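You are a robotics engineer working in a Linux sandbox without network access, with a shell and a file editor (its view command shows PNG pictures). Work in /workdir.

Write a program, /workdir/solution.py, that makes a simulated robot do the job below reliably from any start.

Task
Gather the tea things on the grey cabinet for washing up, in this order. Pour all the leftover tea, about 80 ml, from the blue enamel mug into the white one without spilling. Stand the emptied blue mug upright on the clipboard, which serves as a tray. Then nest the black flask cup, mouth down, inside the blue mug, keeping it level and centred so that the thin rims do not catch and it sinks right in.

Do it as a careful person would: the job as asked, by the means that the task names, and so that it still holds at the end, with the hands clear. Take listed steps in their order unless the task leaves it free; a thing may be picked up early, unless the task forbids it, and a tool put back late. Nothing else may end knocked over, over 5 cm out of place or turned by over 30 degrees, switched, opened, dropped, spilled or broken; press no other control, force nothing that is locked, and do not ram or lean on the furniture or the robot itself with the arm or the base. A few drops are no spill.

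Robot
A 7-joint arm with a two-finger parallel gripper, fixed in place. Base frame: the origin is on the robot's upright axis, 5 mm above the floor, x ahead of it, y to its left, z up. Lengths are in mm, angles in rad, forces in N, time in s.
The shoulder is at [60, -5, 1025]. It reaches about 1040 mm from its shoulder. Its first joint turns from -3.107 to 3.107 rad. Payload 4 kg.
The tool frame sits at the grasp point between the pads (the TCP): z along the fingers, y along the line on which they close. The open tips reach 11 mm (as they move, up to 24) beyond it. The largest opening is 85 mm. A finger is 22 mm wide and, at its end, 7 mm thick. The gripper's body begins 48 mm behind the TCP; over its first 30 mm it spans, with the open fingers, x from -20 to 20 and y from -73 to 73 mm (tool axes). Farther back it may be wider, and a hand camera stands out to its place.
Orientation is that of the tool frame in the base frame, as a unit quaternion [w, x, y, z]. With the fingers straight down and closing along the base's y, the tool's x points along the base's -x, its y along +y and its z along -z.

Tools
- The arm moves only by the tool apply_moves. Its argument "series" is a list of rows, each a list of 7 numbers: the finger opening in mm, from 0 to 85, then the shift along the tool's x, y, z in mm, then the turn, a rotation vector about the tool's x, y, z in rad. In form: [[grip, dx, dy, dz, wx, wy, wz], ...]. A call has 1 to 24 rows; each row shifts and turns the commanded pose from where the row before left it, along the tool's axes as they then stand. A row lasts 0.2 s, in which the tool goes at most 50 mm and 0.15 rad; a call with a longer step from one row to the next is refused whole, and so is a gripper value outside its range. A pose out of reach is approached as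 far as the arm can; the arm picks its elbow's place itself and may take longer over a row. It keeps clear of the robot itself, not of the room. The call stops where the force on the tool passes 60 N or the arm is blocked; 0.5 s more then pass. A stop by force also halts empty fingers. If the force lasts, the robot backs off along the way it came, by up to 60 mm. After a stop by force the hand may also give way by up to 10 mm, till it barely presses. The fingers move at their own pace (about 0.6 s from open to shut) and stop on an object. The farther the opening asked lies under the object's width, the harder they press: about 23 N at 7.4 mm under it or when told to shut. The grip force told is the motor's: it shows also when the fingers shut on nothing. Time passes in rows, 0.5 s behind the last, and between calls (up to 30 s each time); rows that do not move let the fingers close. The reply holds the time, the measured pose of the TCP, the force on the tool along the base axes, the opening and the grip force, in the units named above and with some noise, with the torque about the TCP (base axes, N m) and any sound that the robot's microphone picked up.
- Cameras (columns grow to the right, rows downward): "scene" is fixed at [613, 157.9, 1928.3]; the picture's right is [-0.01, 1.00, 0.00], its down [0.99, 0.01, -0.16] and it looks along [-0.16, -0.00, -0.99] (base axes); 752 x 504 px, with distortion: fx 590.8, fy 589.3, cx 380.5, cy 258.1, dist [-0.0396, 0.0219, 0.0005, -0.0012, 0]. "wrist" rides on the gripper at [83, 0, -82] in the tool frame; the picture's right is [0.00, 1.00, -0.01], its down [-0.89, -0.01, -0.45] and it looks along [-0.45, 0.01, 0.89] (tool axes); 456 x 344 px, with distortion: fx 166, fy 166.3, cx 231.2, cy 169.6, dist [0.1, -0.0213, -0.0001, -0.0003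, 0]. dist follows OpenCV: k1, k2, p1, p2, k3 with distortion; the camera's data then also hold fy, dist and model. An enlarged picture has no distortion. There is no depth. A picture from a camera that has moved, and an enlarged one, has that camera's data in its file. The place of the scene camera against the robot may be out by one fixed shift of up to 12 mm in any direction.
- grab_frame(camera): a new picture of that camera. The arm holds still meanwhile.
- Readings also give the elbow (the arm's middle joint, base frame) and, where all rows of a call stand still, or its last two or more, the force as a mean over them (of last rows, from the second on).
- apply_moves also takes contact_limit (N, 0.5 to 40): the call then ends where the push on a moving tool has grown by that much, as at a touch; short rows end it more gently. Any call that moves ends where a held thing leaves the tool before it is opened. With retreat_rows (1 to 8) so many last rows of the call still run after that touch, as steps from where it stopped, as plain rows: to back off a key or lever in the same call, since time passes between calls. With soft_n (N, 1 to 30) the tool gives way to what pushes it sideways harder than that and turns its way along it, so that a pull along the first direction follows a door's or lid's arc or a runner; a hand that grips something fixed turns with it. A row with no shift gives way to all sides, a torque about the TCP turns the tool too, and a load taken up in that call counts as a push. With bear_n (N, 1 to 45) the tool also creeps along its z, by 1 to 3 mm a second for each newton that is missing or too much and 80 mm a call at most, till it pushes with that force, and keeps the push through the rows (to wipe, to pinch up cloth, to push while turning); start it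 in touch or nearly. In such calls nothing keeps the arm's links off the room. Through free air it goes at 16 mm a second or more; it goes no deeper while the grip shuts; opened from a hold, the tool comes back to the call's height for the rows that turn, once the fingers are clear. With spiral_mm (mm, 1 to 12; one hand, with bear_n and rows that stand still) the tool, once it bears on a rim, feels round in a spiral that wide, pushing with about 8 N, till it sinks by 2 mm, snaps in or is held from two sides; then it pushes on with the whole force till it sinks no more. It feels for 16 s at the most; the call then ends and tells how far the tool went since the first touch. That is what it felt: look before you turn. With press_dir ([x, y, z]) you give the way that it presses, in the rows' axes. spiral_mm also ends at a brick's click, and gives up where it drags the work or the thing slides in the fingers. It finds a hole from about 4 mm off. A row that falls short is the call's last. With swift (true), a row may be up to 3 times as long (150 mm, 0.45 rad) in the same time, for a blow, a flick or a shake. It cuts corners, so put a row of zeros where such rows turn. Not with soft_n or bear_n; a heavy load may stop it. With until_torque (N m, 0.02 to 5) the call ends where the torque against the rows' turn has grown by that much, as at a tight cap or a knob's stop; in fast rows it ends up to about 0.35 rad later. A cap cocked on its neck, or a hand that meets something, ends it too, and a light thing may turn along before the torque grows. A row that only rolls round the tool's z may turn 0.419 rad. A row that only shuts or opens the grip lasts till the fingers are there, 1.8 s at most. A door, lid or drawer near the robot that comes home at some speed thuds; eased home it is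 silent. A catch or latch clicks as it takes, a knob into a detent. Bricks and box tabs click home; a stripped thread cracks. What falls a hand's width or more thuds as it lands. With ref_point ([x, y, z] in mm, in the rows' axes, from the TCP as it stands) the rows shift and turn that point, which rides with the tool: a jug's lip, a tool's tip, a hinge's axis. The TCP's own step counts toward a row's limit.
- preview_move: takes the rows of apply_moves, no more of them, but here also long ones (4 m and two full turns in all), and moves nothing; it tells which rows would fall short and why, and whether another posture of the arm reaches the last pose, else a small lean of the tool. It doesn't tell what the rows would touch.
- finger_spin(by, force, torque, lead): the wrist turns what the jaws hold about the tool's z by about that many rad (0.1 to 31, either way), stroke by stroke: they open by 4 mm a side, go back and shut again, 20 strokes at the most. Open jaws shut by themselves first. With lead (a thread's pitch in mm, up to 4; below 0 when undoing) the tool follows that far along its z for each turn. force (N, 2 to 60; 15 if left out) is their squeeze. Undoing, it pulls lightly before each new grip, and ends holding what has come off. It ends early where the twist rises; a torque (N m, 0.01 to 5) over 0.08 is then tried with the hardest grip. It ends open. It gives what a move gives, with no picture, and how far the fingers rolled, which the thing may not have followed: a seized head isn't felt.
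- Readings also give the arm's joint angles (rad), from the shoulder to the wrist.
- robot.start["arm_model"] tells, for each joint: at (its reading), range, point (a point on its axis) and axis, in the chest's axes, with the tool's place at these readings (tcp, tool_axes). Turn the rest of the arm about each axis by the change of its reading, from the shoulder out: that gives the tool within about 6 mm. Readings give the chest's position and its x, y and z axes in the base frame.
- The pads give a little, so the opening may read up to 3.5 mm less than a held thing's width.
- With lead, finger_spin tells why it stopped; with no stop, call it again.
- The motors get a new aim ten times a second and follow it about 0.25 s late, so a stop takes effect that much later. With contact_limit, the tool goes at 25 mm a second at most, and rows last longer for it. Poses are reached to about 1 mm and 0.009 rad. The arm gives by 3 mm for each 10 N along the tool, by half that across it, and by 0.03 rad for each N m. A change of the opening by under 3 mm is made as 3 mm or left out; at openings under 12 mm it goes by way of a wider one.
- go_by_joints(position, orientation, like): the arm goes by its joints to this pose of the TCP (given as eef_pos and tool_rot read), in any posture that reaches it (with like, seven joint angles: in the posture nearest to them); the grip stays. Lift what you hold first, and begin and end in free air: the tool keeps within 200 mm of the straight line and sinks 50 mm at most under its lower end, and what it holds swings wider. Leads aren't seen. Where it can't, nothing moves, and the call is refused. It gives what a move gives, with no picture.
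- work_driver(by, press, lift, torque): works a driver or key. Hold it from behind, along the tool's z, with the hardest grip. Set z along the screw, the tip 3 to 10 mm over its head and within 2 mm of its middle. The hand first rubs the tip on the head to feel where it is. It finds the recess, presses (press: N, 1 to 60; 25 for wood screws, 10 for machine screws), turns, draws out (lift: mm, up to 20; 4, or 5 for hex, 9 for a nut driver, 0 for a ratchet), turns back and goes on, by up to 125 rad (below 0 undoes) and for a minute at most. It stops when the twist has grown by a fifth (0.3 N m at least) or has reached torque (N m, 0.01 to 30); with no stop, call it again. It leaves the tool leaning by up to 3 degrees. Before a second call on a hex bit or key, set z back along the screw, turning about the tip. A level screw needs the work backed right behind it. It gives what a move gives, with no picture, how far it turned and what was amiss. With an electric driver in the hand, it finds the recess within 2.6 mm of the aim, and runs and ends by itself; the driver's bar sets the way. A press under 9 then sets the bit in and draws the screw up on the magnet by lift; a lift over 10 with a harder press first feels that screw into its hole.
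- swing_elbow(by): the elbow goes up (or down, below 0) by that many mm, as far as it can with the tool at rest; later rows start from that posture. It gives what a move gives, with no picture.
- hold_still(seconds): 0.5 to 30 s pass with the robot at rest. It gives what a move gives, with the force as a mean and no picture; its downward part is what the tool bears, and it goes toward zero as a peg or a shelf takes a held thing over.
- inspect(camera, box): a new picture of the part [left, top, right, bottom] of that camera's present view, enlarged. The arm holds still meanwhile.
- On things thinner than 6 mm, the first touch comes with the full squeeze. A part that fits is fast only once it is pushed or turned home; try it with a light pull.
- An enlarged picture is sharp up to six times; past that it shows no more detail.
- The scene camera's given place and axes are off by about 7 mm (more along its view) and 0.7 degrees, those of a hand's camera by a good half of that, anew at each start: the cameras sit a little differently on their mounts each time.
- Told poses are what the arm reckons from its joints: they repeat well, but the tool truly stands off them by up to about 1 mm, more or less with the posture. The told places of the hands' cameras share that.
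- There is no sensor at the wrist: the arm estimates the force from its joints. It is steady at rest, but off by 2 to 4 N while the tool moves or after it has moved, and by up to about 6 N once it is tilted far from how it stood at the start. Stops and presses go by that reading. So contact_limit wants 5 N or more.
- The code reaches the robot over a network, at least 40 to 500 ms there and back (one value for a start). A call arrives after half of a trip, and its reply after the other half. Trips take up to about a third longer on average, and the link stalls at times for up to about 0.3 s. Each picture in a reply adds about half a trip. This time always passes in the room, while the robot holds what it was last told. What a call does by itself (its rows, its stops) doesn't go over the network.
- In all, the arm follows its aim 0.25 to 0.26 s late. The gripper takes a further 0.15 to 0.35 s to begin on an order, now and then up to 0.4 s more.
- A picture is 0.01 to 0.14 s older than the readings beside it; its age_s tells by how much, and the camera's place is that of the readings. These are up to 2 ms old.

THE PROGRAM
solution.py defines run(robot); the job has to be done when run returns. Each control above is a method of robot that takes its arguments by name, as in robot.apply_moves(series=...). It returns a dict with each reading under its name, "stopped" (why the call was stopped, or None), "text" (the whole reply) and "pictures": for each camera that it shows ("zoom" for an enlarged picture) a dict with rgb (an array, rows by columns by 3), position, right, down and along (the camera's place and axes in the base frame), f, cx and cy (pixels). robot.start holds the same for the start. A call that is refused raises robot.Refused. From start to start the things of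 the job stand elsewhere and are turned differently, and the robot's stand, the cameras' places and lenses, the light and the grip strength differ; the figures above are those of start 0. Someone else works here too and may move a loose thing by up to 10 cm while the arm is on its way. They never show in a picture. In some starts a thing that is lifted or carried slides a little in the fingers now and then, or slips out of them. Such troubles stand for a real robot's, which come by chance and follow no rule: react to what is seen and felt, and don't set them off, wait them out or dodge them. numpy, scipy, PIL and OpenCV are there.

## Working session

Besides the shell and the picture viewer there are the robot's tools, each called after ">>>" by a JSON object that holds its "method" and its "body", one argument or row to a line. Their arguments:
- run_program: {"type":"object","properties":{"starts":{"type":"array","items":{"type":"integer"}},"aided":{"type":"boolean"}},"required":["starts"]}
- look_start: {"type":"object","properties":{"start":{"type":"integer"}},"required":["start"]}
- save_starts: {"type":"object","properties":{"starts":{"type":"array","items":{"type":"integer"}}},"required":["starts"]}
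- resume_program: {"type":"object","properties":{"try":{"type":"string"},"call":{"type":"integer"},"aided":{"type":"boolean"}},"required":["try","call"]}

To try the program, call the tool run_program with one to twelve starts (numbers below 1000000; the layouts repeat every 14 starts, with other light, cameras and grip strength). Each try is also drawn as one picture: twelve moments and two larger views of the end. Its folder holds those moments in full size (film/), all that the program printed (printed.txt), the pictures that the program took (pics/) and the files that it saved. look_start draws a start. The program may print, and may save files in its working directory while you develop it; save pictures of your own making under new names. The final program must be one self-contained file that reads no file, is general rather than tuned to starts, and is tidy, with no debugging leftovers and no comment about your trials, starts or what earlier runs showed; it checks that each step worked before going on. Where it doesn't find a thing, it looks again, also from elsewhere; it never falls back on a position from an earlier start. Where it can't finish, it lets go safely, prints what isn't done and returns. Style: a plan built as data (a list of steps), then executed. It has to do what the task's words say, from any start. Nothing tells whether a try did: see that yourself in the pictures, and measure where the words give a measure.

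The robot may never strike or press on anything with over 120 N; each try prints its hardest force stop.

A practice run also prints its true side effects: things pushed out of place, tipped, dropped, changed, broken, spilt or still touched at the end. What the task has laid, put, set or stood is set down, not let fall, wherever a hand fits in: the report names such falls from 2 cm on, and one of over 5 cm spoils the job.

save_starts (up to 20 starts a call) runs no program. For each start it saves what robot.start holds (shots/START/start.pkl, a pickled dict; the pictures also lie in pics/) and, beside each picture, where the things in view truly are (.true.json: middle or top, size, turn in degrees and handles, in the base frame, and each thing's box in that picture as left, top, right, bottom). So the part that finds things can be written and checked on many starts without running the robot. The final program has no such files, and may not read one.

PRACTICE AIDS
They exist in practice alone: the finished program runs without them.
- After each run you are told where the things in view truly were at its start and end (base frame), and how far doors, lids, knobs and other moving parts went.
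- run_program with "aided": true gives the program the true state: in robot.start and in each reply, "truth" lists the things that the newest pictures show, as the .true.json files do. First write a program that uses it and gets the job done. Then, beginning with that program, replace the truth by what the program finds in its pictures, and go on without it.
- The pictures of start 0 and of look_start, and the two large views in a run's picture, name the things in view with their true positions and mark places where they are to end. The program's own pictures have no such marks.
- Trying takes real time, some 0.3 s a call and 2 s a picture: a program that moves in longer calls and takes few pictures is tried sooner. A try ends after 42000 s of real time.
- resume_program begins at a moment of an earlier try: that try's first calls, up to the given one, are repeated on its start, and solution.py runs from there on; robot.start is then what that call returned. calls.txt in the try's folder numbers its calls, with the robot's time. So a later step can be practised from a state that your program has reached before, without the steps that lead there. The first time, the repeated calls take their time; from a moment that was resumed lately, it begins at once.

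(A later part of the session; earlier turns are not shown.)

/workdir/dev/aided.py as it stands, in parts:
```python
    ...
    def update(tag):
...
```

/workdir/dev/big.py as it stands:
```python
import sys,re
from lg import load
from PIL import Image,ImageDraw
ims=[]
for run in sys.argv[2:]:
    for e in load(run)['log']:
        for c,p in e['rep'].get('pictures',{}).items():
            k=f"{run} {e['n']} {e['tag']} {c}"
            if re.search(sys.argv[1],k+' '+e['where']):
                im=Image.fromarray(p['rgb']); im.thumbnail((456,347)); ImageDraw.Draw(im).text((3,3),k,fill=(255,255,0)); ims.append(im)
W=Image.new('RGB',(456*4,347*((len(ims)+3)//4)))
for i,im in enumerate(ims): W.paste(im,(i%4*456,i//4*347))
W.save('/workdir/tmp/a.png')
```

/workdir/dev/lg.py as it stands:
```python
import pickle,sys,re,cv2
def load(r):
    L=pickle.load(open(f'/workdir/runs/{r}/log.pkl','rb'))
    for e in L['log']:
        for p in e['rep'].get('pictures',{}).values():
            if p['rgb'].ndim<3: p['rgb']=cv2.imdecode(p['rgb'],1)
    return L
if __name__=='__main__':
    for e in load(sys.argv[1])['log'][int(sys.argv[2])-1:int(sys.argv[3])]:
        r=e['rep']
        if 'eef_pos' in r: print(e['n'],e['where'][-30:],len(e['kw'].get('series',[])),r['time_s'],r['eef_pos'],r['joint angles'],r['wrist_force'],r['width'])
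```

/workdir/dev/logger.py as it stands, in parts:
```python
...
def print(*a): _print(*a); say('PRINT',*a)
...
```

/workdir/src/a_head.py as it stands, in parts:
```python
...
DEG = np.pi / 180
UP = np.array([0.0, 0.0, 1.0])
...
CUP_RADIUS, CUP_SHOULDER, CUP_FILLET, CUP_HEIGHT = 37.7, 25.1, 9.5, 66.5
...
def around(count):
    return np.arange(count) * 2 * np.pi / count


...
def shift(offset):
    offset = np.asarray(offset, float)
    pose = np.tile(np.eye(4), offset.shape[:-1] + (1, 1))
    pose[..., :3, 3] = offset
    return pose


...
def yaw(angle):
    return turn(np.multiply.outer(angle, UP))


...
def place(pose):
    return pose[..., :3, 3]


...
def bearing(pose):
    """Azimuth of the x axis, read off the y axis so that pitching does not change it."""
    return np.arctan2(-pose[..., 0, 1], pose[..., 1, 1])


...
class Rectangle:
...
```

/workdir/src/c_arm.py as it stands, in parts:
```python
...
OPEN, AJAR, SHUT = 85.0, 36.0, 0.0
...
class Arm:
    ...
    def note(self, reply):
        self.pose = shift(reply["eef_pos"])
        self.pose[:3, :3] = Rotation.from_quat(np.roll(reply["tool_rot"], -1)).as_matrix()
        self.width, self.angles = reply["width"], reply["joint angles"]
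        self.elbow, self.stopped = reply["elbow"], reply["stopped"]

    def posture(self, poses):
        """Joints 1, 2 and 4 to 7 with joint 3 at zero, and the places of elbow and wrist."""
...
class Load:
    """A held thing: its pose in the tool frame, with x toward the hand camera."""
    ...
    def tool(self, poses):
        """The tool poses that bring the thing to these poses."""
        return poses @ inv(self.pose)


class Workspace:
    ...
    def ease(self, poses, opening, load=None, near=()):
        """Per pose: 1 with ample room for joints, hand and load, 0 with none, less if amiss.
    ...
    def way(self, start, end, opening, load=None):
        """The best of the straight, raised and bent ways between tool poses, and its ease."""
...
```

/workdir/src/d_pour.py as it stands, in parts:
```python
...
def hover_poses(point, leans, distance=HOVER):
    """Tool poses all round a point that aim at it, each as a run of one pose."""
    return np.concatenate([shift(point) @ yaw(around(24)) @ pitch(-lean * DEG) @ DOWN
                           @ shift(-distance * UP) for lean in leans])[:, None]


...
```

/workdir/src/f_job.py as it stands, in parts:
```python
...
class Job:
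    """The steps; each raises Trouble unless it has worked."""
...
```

View /workdir/runs/011_start4/film.png

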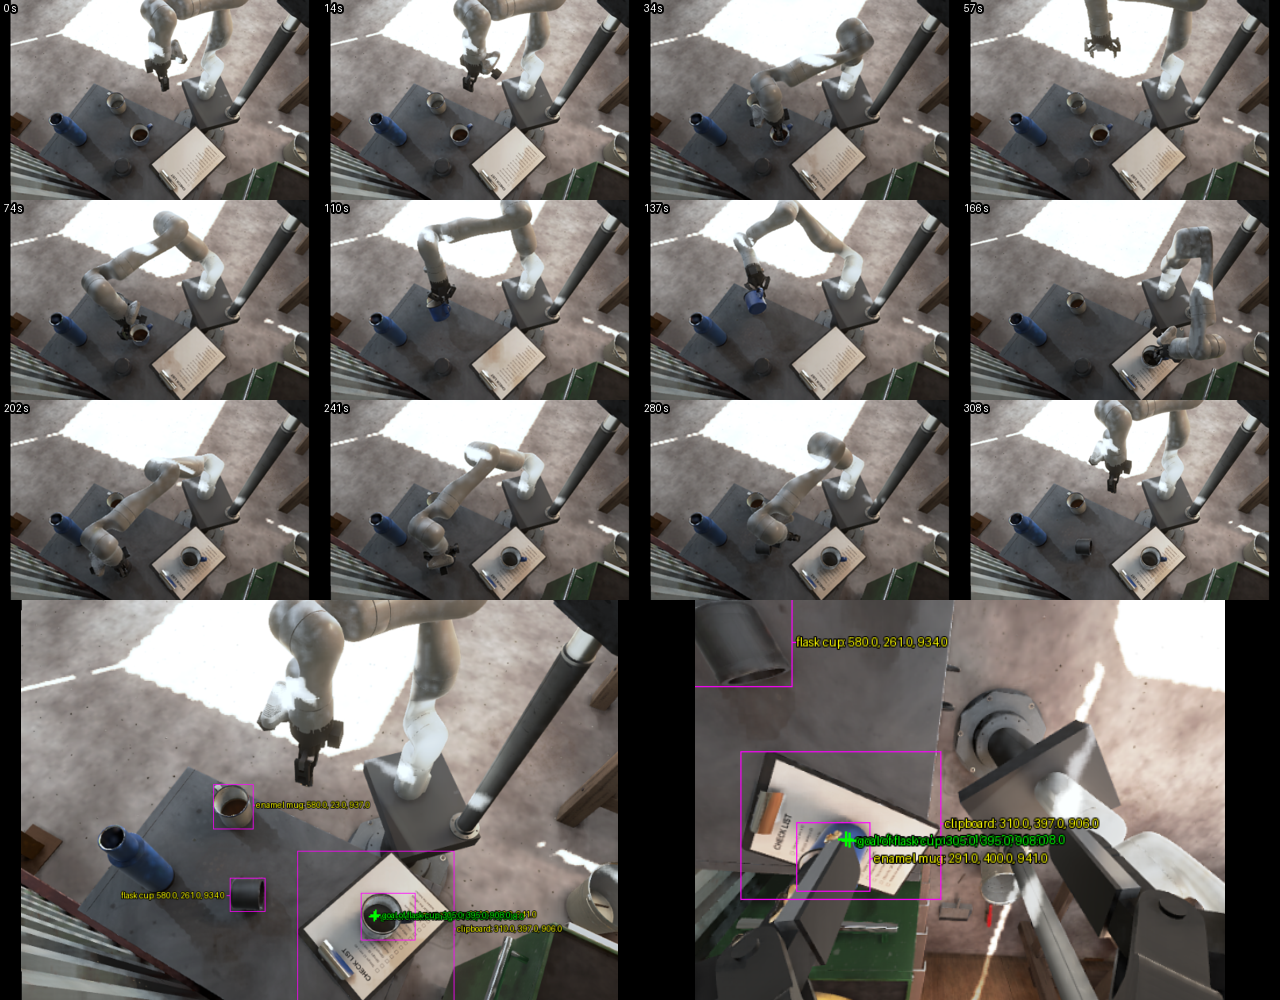

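```bash
cd /workdir/dev && cat > tr.py <<'E'
import sys,pickle
L=pickle.load(open(f'/workdir/runs/{sys.argv[1]}/log.pkl','rb'))
for e in L['log'][int(sys.argv[2])-1:int(sys.argv[3])]:
    s=e['state']; o=[]
    for n in sys.argv[4:]:
        t=e['T'][n]; o+=[t['centre'],t['yaw'],t['tilt'],t['foot_top_z']]
    print(e['n'],e['where'][-18:],s['time_s'],s['eef_pos'],s['width'],s['gripper_force'],s['wrist_force'],'|',*o)
E
python3 tr.py 011_start2 133 139 cup; python3 tr.py 011_start2 152 165 cup; echo; python3 tr.py 011_start4 106 113 cup; python3 tr.py 011_start4 135 142 cup; echo;  python3 tr.py 011_start5 84 107 cup 'blue mug'; python3 big.py 'start2 (134|137|153|156) |start4 (107|110|136|139|150|164) |start5 (87|91|100|109) |start0 (97|110) ' 011_start2 011_start4 011_start5 011_start0
```

```text
133 pick_up/follow 245.7 [550.6, 296.6, 968.4] 85.2 0.0 [0.0, 0.1, 1.7] | [552.0, 297.0, 933.0] 144.0 0 [899.0, 966.0]
134 nd/spot/sight/zoom 245.7 [550.6, 296.6, 968.4] 85.2 0.0 [0.0, 0.1, 1.7] | [552.0, 297.0, 933.0] 144.0 0 [899.0, 966.0]
135 pick_up/fingers 248.8 [550.4, 296.2, 969.2] 72.0 20.5 [0.3, 1.7, -0.4] | [552.0, 297.0, 933.0] 144.0 0 [899.0, 966.0]
136 ick_up/rise/follow 250.6 [550.4, 296.5, 997.4] 72.0 0.1 [-0.4, 0.0, -1.9] | [551.0, 297.0, 954.0] 144.0 0 [921.0, 987.0]
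137 ad/watch_load/zoom 250.6 [550.4, 296.5, 997.4] 72.0 0.1 [-0.4, 0.0, -1.9] | [551.0, 301.0, 937.0] 144.0 4 [901.0, 974.0]
138 recover/wait 254.3 [550.5, 296.6, 997.4] 0.0 16.9 [-0.3, 1.1, -0.8] | [551.0, 302.0, 933.0] 144.0 0 [899.0, 966.0]
139 ver/let_go/fingers 256.0 [550.5, 296.6, 997.4] 85.2 0.0 [-0.5, 1.0, -0.7] | [551.0, 302.0, 933.0] 144.0 0 [899.0, 966.0]
152 pick_up/follow 274.9 [551.8, 301.6, 969.6] 85.2 0.1 [0.1, 1.1, -0.3] | [551.0, 302.0, 933.0] 144.0 0 [899.0, 966.0]
153 nd/spot/sight/zoom 274.9 [551.8, 301.6, 969.6] 85.2 0.1 [0.1, 1.1, -0.3] | [551.0, 302.0, 933.0] 144.0 0 [899.0, 966.0]
154 pick_up/fingers 277.6 [552.0, 301.7, 972.8] 70.8 21.2 [-0.6, 1.1, 3.3] | [551.0, 303.0, 933.0] 144.0 1 [899.0, 968.0]
155 ick_up/rise/follow 279.3 [551.1, 301.4, 998.5] 70.8 20.6 [-0.1, 1.2, -2.7] | [550.0, 302.0, 959.0] 144.0 2 [925.0, 993.0]
156 ad/watch_load/zoom 279.3 [551.1, 301.4, 998.5] 70.8 20.6 [-0.1, 1.2, -2.7] | [550.0, 302.0, 959.0] 144.0 2 [924.0, 993.0]
157 nest/go/follow 283.7 [399.5, 390.9, 1074.5] 70.8 19.6 [0.4, 0.7, -0.1] | [397.0, 392.0, 1035.0] 158.0 2 [1001.0, 1069.0]
158 nest/wait 284.9 [400.0, 390.8, 1074.4] 70.8 20.4 [0.6, -0.1, -1.0] | [398.0, 392.0, 1035.0] 158.0 2 [1000.0, 1069.0]
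159 nd/spot/sight/zoom 284.9 [400.0, 390.8, 1074.4] 70.8 20.4 [0.6, -0.1, -1.0] | [398.0, 392.0, 1035.0] 158.0 2 [1000.0, 1069.0]
160 ad/watch_load/zoom 284.9 [400.0, 390.8, 1074.4] 70.8 20.4 [0.6, -0.1, -1.0] | [398.0, 392.0, 1035.0] 158.0 2 [1001.0, 1069.0]
161 nest/follow 289.7 [318.6, 390.0, 1061.9] 69.2 17.9 [0.4, 0.7, 1.5] | [316.0, 391.0, 1021.0] 156.0 0 [988.0, 1055.0]
162 nest/wait 290.9 [318.7, 390.0, 1062.0] 67.6 18.9 [0.5, 0.7, 1.4] | [316.0, 391.0, 1021.0] 156.0 1 [987.0, 1054.0]
163 nest/follow 292.9 [318.5, 390.9, 1053.6] 67.6 18.3 [1.1, 0.0, 1.1] | [315.0, 392.0, 1012.0] 155.0 2 [977.0, 1047.0]
164 nest/feel_in 303.9 [319.7, 390.4, 1001.5] 67.6 19.1 [-0.6, 1.1, 3.0] | [317.0, 392.0, 960.0] 155.0 2 [925.0, 995.0]
165 est/let_go/fingers 305.2 [319.7, 390.2, 1001.1] 85.2 0.1 [-0.4, 0.8, 1.7] | [317.0, 393.0, 941.0] 154.0 0 [908.0, 974.0]

106 pick_up/follow 196.9 [599.4, 348.6, 969.3] 85.3 0.0 [0.9, 0.2, 1.0] | [599.0, 349.0, 930.0] 123.0 0 [897.0, 963.0]
107 nd/spot/sight/zoom 196.9 [599.4, 348.6, 969.3] 85.3 0.0 [0.9, 0.2, 1.0] | [599.0, 349.0, 930.0] 123.0 0 [897.0, 963.0]
108 pick_up/fingers 199.8 [599.5, 348.7, 971.7] 68.4 22.7 [0.2, 0.3, 4.3] | [599.0, 349.0, 930.0] 123.0 0 [897.0, 963.0]
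109 ick_up/rise/follow 201.6 [598.8, 348.8, 998.3] 68.4 22.5 [0.8, 0.2, -0.4] | [598.0, 349.0, 957.0] 123.0 0 [924.0, 990.0]
110 ad/watch_load/zoom 201.6 [598.8, 348.8, 998.3] 68.4 22.5 [0.8, 0.2, -0.4] | [598.0, 349.0, 957.0] 123.0 0 [923.0, 990.0]
111 nest/go/follow 205.7 [520.8, 285.1, 1018.5] 16.9 1.5 [-0.1, 0.6, -0.5] | [575.0, 320.0, 930.0] 126.0 0 [897.0, 963.0]
112 recover/wait 207.4 [520.9, 284.9, 1018.4] 0.0 17.7 [0.6, 0.7, 0.1] | [575.0, 320.0, 930.0] 126.0 0 [897.0, 963.0]
113 ver/let_go/fingers 209.1 [520.9, 284.9, 1018.5] 85.3 0.2 [0.6, 0.7, 0.2] | [575.0, 320.0, 930.0] 126.0 0 [897.0, 963.0]
135 pick_up/follow 236.3 [574.9, 319.9, 969.0] 85.3 0.0 [1.6, -0.6, 0.2] | [575.0, 320.0, 930.0] 126.0 0 [897.0, 963.0]
136 nd/spot/sight/zoom 236.3 [574.9, 319.9, 969.0] 85.3 0.0 [1.6, -0.6, 0.2] | [575.0, 320.0, 930.0] 126.0 0 [897.0, 963.0]
137 pick_up/fingers 239.5 [575.4, 320.2, 971.7] 69.2 22.9 [1.6, 0.6, 4.3] | [575.0, 320.0, 930.0] 126.0 0 [897.0, 964.0]
138 ick_up/rise/follow 241.2 [574.8, 319.5, 997.2] 69.2 22.4 [1.4, 0.1, -1.5] | [575.0, 319.0, 956.0] 126.0 0 [923.0, 989.0]
139 ad/watch_load/zoom 241.2 [574.8, 319.5, 997.2] 69.2 22.4 [1.4, 0.1, -1.5] | [575.0, 319.0, 956.0] 126.0 0 [923.0, 989.0]
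140 nest/go/follow 245.3 [467.9, 251.3, 1029.0] 0.0 14.7 [-0.3, 0.1, -0.2] | [580.0, 261.0, 934.0] 72.0 90 [883.0, 986.0]
141 recover/wait 247.1 [467.8, 251.5, 1029.2] 0.0 14.7 [-0.3, 0.2, 0.1] | [580.0, 261.0, 934.0] 72.0 90 [883.0, 986.0]
142 ver/let_go/fingers 248.8 [467.8, 251.5, 1029.2] 85.3 0.1 [-0.3, 0.2, 0.1] | [580.0, 261.0, 934.0] 72.0 90 [883.0, 986.0]

84 nd/spot/sight/zoom 142.4 [675.8, 373.7, 964.8] 85.2 0.1 [1.6, -0.6, 1.1] | [675.0, 375.0, 924.0] 106.0 0 [891.0, 958.0] [470.0, 505.0, 935.0] -176.0 0 [895.0, 975.0]
85 pick_up/fingers 145.0 [675.7, 373.7, 967.3] 68.8 22.3 [1.6, -1.6, 4.2] | [677.0, 375.0, 924.0] 106.0 0 [891.0, 958.0] [470.0, 505.0, 935.0] -176.0 0 [895.0, 975.0]
86 ick_up/rise/follow 146.7 [675.0, 374.5, 992.9] 68.8 22.7 [1.2, 0.2, -0.3] | [676.0, 375.0, 950.0] 106.0 0 [917.0, 983.0] [470.0, 505.0, 935.0] -176.0 0 [895.0, 975.0]
87 ad/watch_load/zoom 146.7 [675.0, 374.5, 992.9] 68.8 22.7 [1.2, 0.2, -0.3] | [676.0, 375.0, 950.0] 106.0 0 [917.0, 983.0] [470.0, 505.0, 935.0] -176.0 0 [895.0, 975.0]
88 nest/go/follow 151.6 [444.3, 436.0, 1069.5] 68.8 23.0 [2.7, -0.4, -1.1] | [445.0, 437.0, 1027.0] 121.0 1 [993.0, 1061.0] [470.0, 505.0, 935.0] -176.0 0 [895.0, 975.0]
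89 nest/wait 152.6 [444.3, 435.9, 1069.2] 68.8 22.3 [1.8, -1.0, -0.6] | [445.0, 436.0, 1026.0] 121.0 1 [992.0, 1060.0] [470.0, 505.0, 935.0] -176.0 0 [895.0, 975.0]
90 nd/spot/sight/zoom 152.6 [444.3, 435.9, 1069.2] 68.8 22.3 [1.8, -1.0, -0.6] | [445.0, 436.0, 1026.0] 121.0 1 [992.0, 1060.0] [470.0, 505.0, 935.0] -176.0 0 [895.0, 975.0]
91 ad/watch_load/zoom 152.6 [444.3, 435.9, 1069.2] 68.8 22.3 [1.8, -1.0, -0.6] | [445.0, 436.0, 1026.0] 121.0 1 [992.0, 1060.0] [470.0, 505.0, 935.0] -176.0 0 [895.0, 975.0]
92 nest/follow 157.4 [483.9, 505.3, 1056.2] 68.8 22.5 [1.7, 0.4, 0.9] | [485.0, 507.0, 1013.0] 121.0 0 [980.0, 1047.0] [470.0, 505.0, 935.0] -176.0 0 [895.0, 975.0]
93 nest/wait 158.4 [483.8, 505.5, 1056.1] 68.8 22.6 [1.2, 0.3, 0.9] | [484.0, 507.0, 1013.0] 121.0 0 [980.0, 1046.0] [470.0, 505.0, 935.0] -176.0 0 [895.0, 975.0]
94 nest/follow 160.4 [484.7, 505.9, 1047.1] 68.8 22.7 [0.9, 0.1, 0.2] | [486.0, 507.0, 1004.0] 121.0 1 [970.0, 1038.0] [471.0, 506.0, 935.0] -176.0 0 [895.0, 975.0]
95 nest/feel_in 165.5 [481.2, 506.3, 1035.4] 68.8 23.1 [3.2, -0.1, 1.8] | [482.0, 508.0, 992.0] 121.0 2 [958.0, 1027.0] [468.0, 508.0, 935.0] -177.0 0 [895.0, 975.0]
96 nest/rise/follow 167.3 [480.5, 506.6, 1069.3] 68.8 22.8 [1.5, -0.8, 0.7] | [482.0, 508.0, 1026.0] 121.0 2 [992.0, 1061.0] [468.0, 508.0, 935.0] -177.0 0 [895.0, 975.0]
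97 nest/go/follow 168.7 [444.2, 435.4, 1068.4] 68.8 22.0 [2.7, 1.8, 0.6] | [445.0, 438.0, 1026.0] 121.0 2 [991.0, 1060.0] [468.0, 508.0, 935.0] -177.0 0 [895.0, 975.0]
98 nest/wait 169.7 [444.3, 435.7, 1068.1] 68.8 22.9 [2.3, 1.7, 0.6] | [446.0, 438.0, 1025.0] 121.0 2 [990.0, 1060.0] [468.0, 508.0, 935.0] -177.0 0 [895.0, 975.0]
99 nd/spot/sight/zoom 169.7 [444.3, 435.7, 1068.1] 68.8 22.9 [2.3, 1.7, 0.6] | [446.0, 438.0, 1025.0] 121.0 2 [990.0, 1060.0] [468.0, 508.0, 935.0] -177.0 0 [895.0, 975.0]
100 ad/watch_load/zoom 169.7 [444.3, 435.7, 1068.1] 68.8 22.9 [2.3, 1.7, 0.6] | [446.0, 438.0, 1025.0] 121.0 2 [991.0, 1060.0] [468.0, 508.0, 935.0] -177.0 0 [895.0, 975.0]
101 nest/follow 174.3 [482.6, 509.4, 1057.6] 68.8 22.8 [0.0, 0.1, 0.2] | [483.0, 510.0, 1014.0] 121.0 0 [981.0, 1048.0] [468.0, 508.0, 935.0] -177.0 0 [895.0, 975.0]
102 nest/wait 175.4 [482.3, 509.3, 1057.6] 68.8 22.5 [0.2, 0.4, 0.0] | [483.0, 510.0, 1014.0] 121.0 0 [981.0, 1048.0] [468.0, 508.0, 935.0] -177.0 0 [895.0, 975.0]
103 nest/follow 177.4 [483.2, 509.1, 1047.4] 68.8 22.6 [1.8, 0.0, 2.0] | [484.0, 510.0, 1004.0] 121.0 0 [971.0, 1038.0] [469.0, 508.0, 935.0] -177.0 0 [895.0, 975.0]
104 nest/feel_in 194.6 [479.3, 506.7, 1043.2] 68.8 22.5 [2.7, -1.8, 6.4] | [482.0, 510.0, 1001.0] 121.0 7 [962.0, 1039.0] [470.0, 511.0, 935.0] -176.0 0 [895.0, 976.0]
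105 nest/rise/follow 196.2 [477.5, 507.5, 1065.9] 68.8 21.7 [1.1, -0.5, -0.6] | [480.0, 511.0, 1023.0] 121.0 7 [985.0, 1061.0] [467.0, 513.0, 958.0] -176.0 0 [918.0, 998.0]
106 nest/go/follow 197.6 [443.4, 439.7, 1069.3] 68.8 22.4 [2.0, 1.6, -0.9] | [446.0, 443.0, 1027.0] 121.0 7 [988.0, 1065.0] [467.0, 516.0, 935.0] -176.0 0 [895.0, 975.0]
107 nest/wait 198.6 [443.5, 439.6, 1069.0] 68.8 22.7 [1.9, 0.2, -0.4] | [446.0, 443.0, 1026.0] 121.0 7 [988.0, 1065.0] [467.0, 516.0, 935.0] -176.0 0 [895.0, 975.0]
```

View /workdir/tmp/a.png

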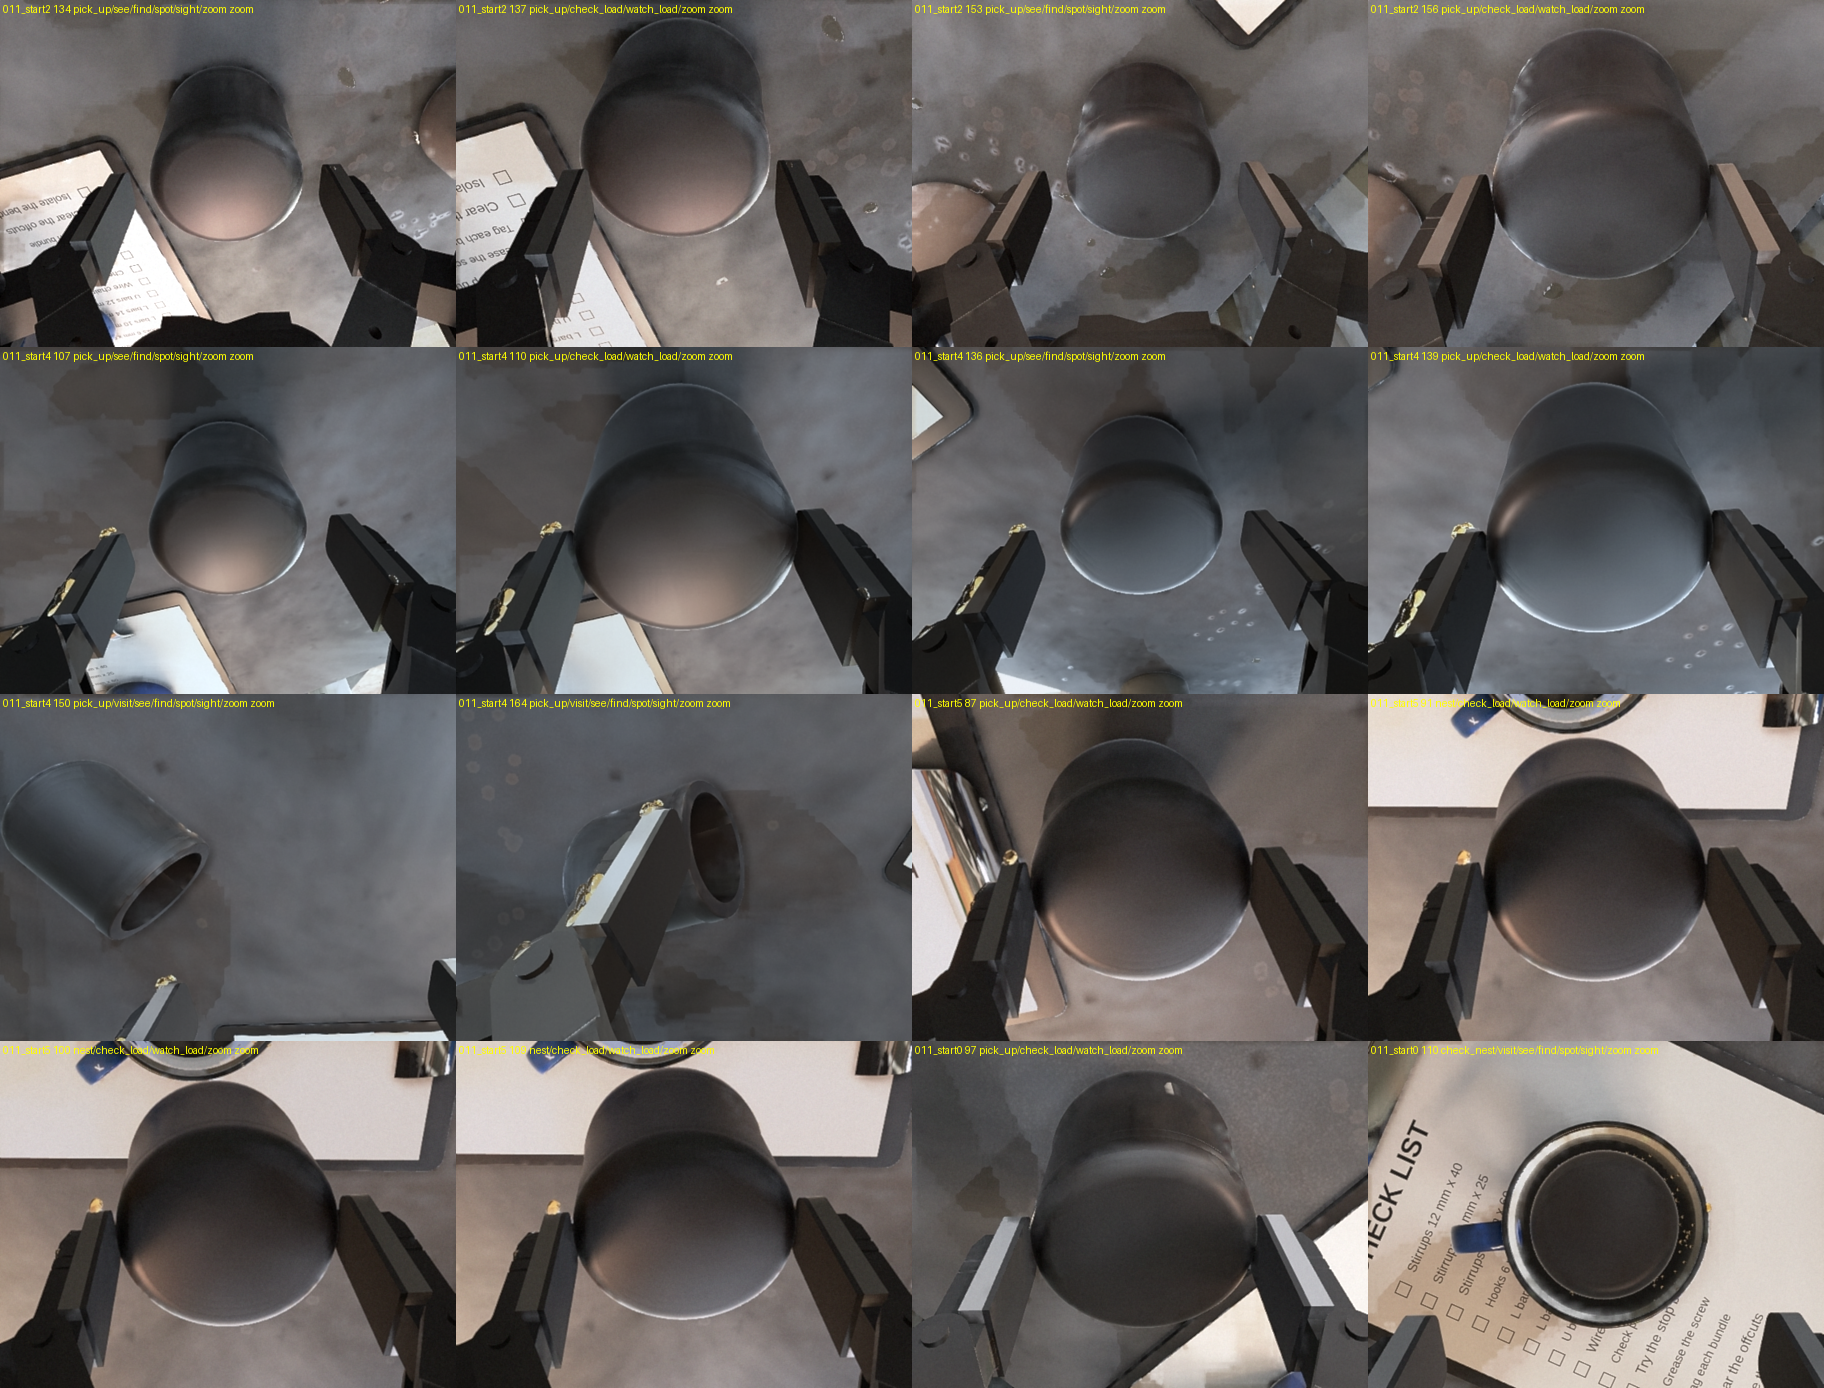

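```bash
cd /workdir/dev && cat > w.py <<'E'
import pickle,json,time,sys,re,glob
exec(''.join(open(f).read() for f in sorted(glob.glob('/workdir/src/[a-z]_*.py'))))
np.set_printoptions(precision=2,suppress=True,linewidth=200)
class Fake:
    def __init__(s,start): s.start=start
def state(run,n):
    L=pickle.load(open(f'/workdir/runs/{run}/log.pkl','rb')); e=L['log'][n-1]
    j=Job(Fake(L['start'])); j.arm.note(e['state']); j.arm.errors.update(e['errors']); sp=j.space
    sp.things=e['things']; sp.top=e['top']; sp.cabinet=Rectangle(*e['cab']); sp.paper=Rectangle(*e['paper']); sp.load=e['load'] and Load(*e['load'])
    j.arm.grip=SHUT if sp.load else OPEN; j.scout.doubt=14.; j.e=e; j.L=L
    return j
E
cat > t5.py <<'E'
exec(open('w.py').read())
def show(j,options,near=()):
    sp,arm=j.space,j.arm; op=arm.width
    print('now',arm.posture(arm.pose)[0],arm.angles,'ease',sp.ease(arm.pose,op,sp.load),'cab',place(sp.cabinet.pose),bearing(sp.cabinet.pose)/DEG,{k:place(v).round() for k,v in sp.things.items()})
    e=sp.ease(options,op,sp.load,near).min(-1); print('opt',e)
    print('way',np.array([sp.way(arm.pose,o[0],op,sp.load)[1] if x>0 else np.nan for o,x in zip(options[:48],e)]))
j=state('011_start2',65); l=j.space.load
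show(j,l.tool(shift(place(j.space.paper.pose)+np.outer([108,80,140],UP))[None]@yaw(around(24))[:,None]))
j=state('011_start3',83); show(j,hover_poses(place(j.space.things['cup']),(0,15,25,35)))
j=state('011_start5',139); l=j.space.load
way_in = shift([[-80, 0, CUP_HEIGHT + 18], [0, 0, CUP_HEIGHT + 18], [0, 0, 8]])
show(j,l.tool((shift(place(j.space.things['blue mug'])) @ yaw(around(24)))[:, None] @ way_in),['blue mug'])
E
python3 t5.py; grep -h -E 'cabinet|flask' ../runs/011_start*/notes.txt
```

```text
now [-0.13  0.89  0.7  -0.33  1.79  2.39] [-0.18, 0.901, -0.14, 0.696, -0.23, 1.773, 2.351] ease 1.0 cab [540.62 212.07 897.4 ] 46.99999999999999 {'blue mug': array([357., 158., 979.]), 'white mug': array([591., 137., 978.]), 'cup': array([555., 301., 959.]), 'flask': array([ 793.,  120., 1153.])}
opt [ 1.    1.    1.    1.    0.84  0.74  0.74  0.83  0.99  1.    1.    1.    1.    1.    0.29 -0.49  0.14  0.97  1.    1.    1.    1.    1.    1.  ]
way [-0.41 -0.33 -0.33 -0.33 -0.24 -0.11 -0.01 -0.01 -0.01 -0.01 -0.01 -0.01 -0.01 -0.01 -0.01   nan -0.05 -0.11 -0.17 -0.22 -0.33 -0.33 -0.33 -0.33]
now [ 1.3   0.57  1.29  0.37  1.82 -2.64] [1.368, 0.569, 0.133, 1.292, 0.326, 1.798, -2.581] ease 1.0 cab [514.14 221.41 908.24] 46.0 {'blue mug': array([303., 341., 994.]), 'white mug': array([612., -72., 989.]), 'cup': array([748., -78., 968.]), 'flask': array([ 718.,  -15., 1164.])}
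opt [-1.65 -2.17 -2.3  -1.87 -1.29 -0.98 -1.59 -2.12 -2.27 -1.81 -1.21 -1.07 -1.65 -2.17 -2.3  -1.87 -1.29 -0.95 -0.95 -0.95 -0.95 -0.95 -0.95 -1.07 -2.57 -2.11 -1.43 -0.85 -0.73 -1.2  -1.64 -1.97 -2.01
 -1.79 -1.5  -1.64 -1.65 -1.53 -1.85 -2.49 -2.61 -1.97 -2.14 -2.38 -2.43 -2.25 -1.93 -2.38 -2.25 -1.55 -1.08 -0.55 -0.53 -0.75 -0.76 -0.91 -1.64 -2.24 -2.67 -2.9  -2.92 -2.71 -2.31 -1.97 -2.58 -2.44
 -2.48 -3.13 -3.35 -2.74 -2.21 -2.51 -1.87 -1.39 -0.83 -0.25  0.17 -0.75 -0.75 -1.38 -2.37 -3.19 -3.79 -4.12 -4.14 -3.85 -3.29 -2.5  -2.29 -2.14 -2.17 -2.82 -2.98 -2.44 -1.96 -2.46]
way [nan nan nan nan nan nan nan nan nan nan nan nan nan nan nan nan nan nan nan nan nan nan nan nan nan nan nan nan nan nan nan nan nan nan nan nan nan nan nan nan nan nan nan nan nan nan nan nan]
now [0.74 0.44 1.48 0.   1.23 1.62] [0.449, 0.476, -0.449, 1.468, 0.216, 1.244, 1.435] ease 1.0 cab [530.76 316.78 891.11] 51.0 {'blue mug': array([481., 517., 976.]), 'white mug': array([607., 133., 971.]), 'cup': array([411., 318., 957.]), 'flask': array([ 795.,  257., 1146.])}
opt [-0.75 -0.75 -0.75 -0.75 -0.75 -0.75 -0.75 -0.75 -0.75 -0.75 -0.75 -0.75 -0.75 -0.75 -0.75 -0.75 -0.75 -0.75 -0.75 -0.75 -0.75 -0.75 -0.75 -0.75]
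way [nan nan nan nan nan nan nan nan nan nan nan nan nan nan nan nan nan nan nan nan nan nan nan nan]
[4 4s] cabinet 0.50 [546.8 233.7 900. ] 49 [449.9 747.8] False
[10 4s] flask [842.8  57.7 892.2] None
[10 4s] cabinet 0.53 [546.8 233.7 892.2] 49 [449.9 747.8] False
[24 45s] flask [852.4  62.1 895.6] [846.0, 63.0, 1022.0]
[27 52s] flask [856.4  66.1 895.6] [846.0, 63.0, 1022.0]
[4 4s] cabinet 0.43 [406.3 226.6 900. ] 135 [438.1 728.2] False
[8 4s] PRINT Could not find the things on the cabinet: the blue mug is not in view
[13 21s] cabinet 0.42 [614.2 213.9 900. ] 45 [449.9 747.8] False
[19 21s] flask [942.2  69.9 894.3] None
[19 21s] cabinet 0.44 [612.1 211.8 894.3] 45 [455.8 757.7] False
[32 58s] flask [966.   40.7 900.5] [946.0, 46.0, 1027.0]
[35 65s] flask [954.   44.7 900.5] [946.0, 46.0, 1027.0]
[4 3s] cabinet 0.45 [542.7 216.3 900. ] 47 [438.1 728.2] False
[10 3s] flask [802.7 132.3 872.6] None
[10 3s] cabinet 0.43 [548.9 222.9 872.6] 47 [449.9 747.8] False
[24 39s] flask [796.6 124.1 897.6] [780.0, 121.0, 1026.0]
[27 46s] flask [792.6 120.1 897.6] [780.0, 121.0, 1026.0]
[4 2s] cabinet 0.33 [373.9 353.5 900. ] 46 [426.2 708.5] False
[11 2s] flask [733.9 -42.5 901.8] None
[11 2s] cabinet 0.29 [516.  232.9 901.8] 46 [449.9 747.8] False
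[24 36s] flask [726.1 -46.6 908.5] [710.0, -20.0, 1036.0]
[27 42s] flask [718.1 -14.6 908.5] [710.0, -20.0, 1036.0]
[4 4s] cabinet 0.36 [556.1 278.8 900. ] 47 [444. 738.] False
[12 4s] flask [804.1 130.8 881.4] None
[12 4s] cabinet 0.35 [556.3 274.5 881.4] 47 [455.8 757.7] False
[36 52s] flask [786.1 152.2 896.6] [785.0, 156.0, 1024.0]
[40 62s] flask [786.1 152.2 896.6] [785.0, 156.0, 1024.0]
[4 4s] cabinet 0.55 [519.  306.2 900. ] 51 [438.1 728.2] False
[10 4s] flask [787.  258.2 866.5] None
[10 4s] cabinet 0.59 [520.1 317.  866.5] 51 [449.9 747.8] False
[24 39s] flask [794.8 256.8 891.4] [789.0, 253.0, 1018.0]
[28 48s] flask [794.8 256.8 891.4] [789.0, 253.0, 1018.0]
```

```bash
cd /workdir/dev && head -24 ../runs/011_start3/notes.txt; grep cup ../runs/011_start3/notes.txt | head -20; python3 big.py 'start3 (4|10|11) |start2 (63|64|76|80) |start5 (122|182) |start4 (96) |start1 (4|13) ' 011_start3 011_start2 011_start5 011_start4 011_start1
```

```text
[4 2s] paper 0.82 [304.5 354.4 904.5] 38 [218.4 301.6] [306.0, 339.0, 918.0]
[4 2s] cabinet 0.33 [373.9 353.5 900. ] 46 [426.2 708.5] False
[6 2s] sight blue mug scene 0.92  [496.9 129.4 981.8] err [ 2.2 11.2 -7.2]
[6 2s]    handle (132 0.51) true 132.0 
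[8 2s] sight white mug scene 0.97  [614.9 -61.1 981.5] err [ 3.3 10.1 -7.5]
[8 2s]    handle (-32 0.04) (-72 0.51) true -72.0 
[10 2s] sight cup scene 0.62 NO [752.1 -69.4 951.1] err [ 169.1 -262.4  -24.9]
[11 2s] sight cup scene 0.92  [588.5 204.  924.7] err [  5.5  11.  -51.3]
[11 2s]    cup? cup rim 0.24 
[11 2s] flask [733.9 -42.5 901.8] None
[11 2s] cabinet 0.29 [516.  232.9 901.8] 46 [449.9 747.8] False
[13 22s] sight blue mug wrist 0.88  [493.3 117.4 989.6] err [-1.4 -0.8  0.6]
[13 22s]    handle (132 0.49) true 132.0 
[15 26s] sight blue mug wrist 0.86  [493.2 118.6 990.3] err [-1.5  0.4  1.3]
[17 31s] sight blue mug wrist 0.94  [495.6 120.1 989.8] err [0.9 1.9 0.8]
[19 36s] elbow by 45 q3 1.27 -> 0.51
[20 36s] sight blue mug wrist 0.88  [496.6 118.1 989.2] err [ 1.9 -0.1  0.2]
[20 36s] wrist error [ 2.   0.4  0.9  0.1 -0.1 -0. ]
[21 36s] sight blue mug wrist 0.88  [495.  117.9 988.5] err [ 0.3 -0.3 -0.5]
[22 36s] sight blue mug scene 0.85  [496.9 129.4 982.1] err [ 2.2 11.2 -6.9]
[24 36s] flask [726.1 -46.6 908.5] [710.0, -20.0, 1036.0]
[26 42s] sight white mug wrist 0.92  [611.6 -71.  989.1] err [0.1 0.2 0.1]
[27 42s] flask [718.1 -14.6 908.5] [710.0, -20.0, 1036.0]
[29 47s] sight blue mug wrist 0.93  [495.2 118.  989.5] err [ 0.5 -0.2  0.5]
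[10 2s] sight cup scene 0.62 NO [752.1 -69.4 951.1] err [ 169.1 -262.4  -24.9]
[11 2s] sight cup scene 0.92  [588.5 204.  924.7] err [  5.5  11.  -51.3]
[11 2s]    cup? cup rim 0.24 
[34 57s] sight cup wrist 0.26 NO [597.4 205.8 942.3] err [ 14.4  12.8 -33.7]
[35 57s] sight cup scene 0.97  [586.5 192.6 933.3] err [  3.5  -0.4 -42.7]
[62 121s] sight cup wrist out of view
[63 121s] sight cup scene 0.36 NO [573.7 190.5 925.7] err [ -9.3  -2.5 -50.3]
[65 121s] sight cup wrist 0.36 NO [ 739.1 -129.2  978.9] err [ 156.1 -322.2    2.9]
[66 121s] sight cup wrist 0.35 NO [759.1 -54.3 977.2] err [ 176.1 -247.3    1.2]
[67 121s] sight cup wrist 0.30 NO [ 699.1 -100.6  985. ] err [ 116.1 -293.6    9. ]
[69 121s] sight cup scene 0.67  [748.1 -77.7 967.7] err [ 165.1 -270.7   -8.3]
[69 121s]    cup? cup rim 0.13 
[82 145s] PRINT Could not nest the cup in the blue mug: there is no clear way within reach
[85 151s] PRINT Could not nest the cup in the blue mug: there is no clear way within reach
[88 155s] PRINT Could not nest the cup in the blue mug: there is no clear way within reach
[91 158s] PRINT Could not nest the cup in the blue mug: there is no clear way within reach
[94 161s] PRINT Could not nest the cup in the blue mug: there is no clear way within reach
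[97 164s] PRINT Not done: nest the cup in the blue mug; see that the cup sits right in
```

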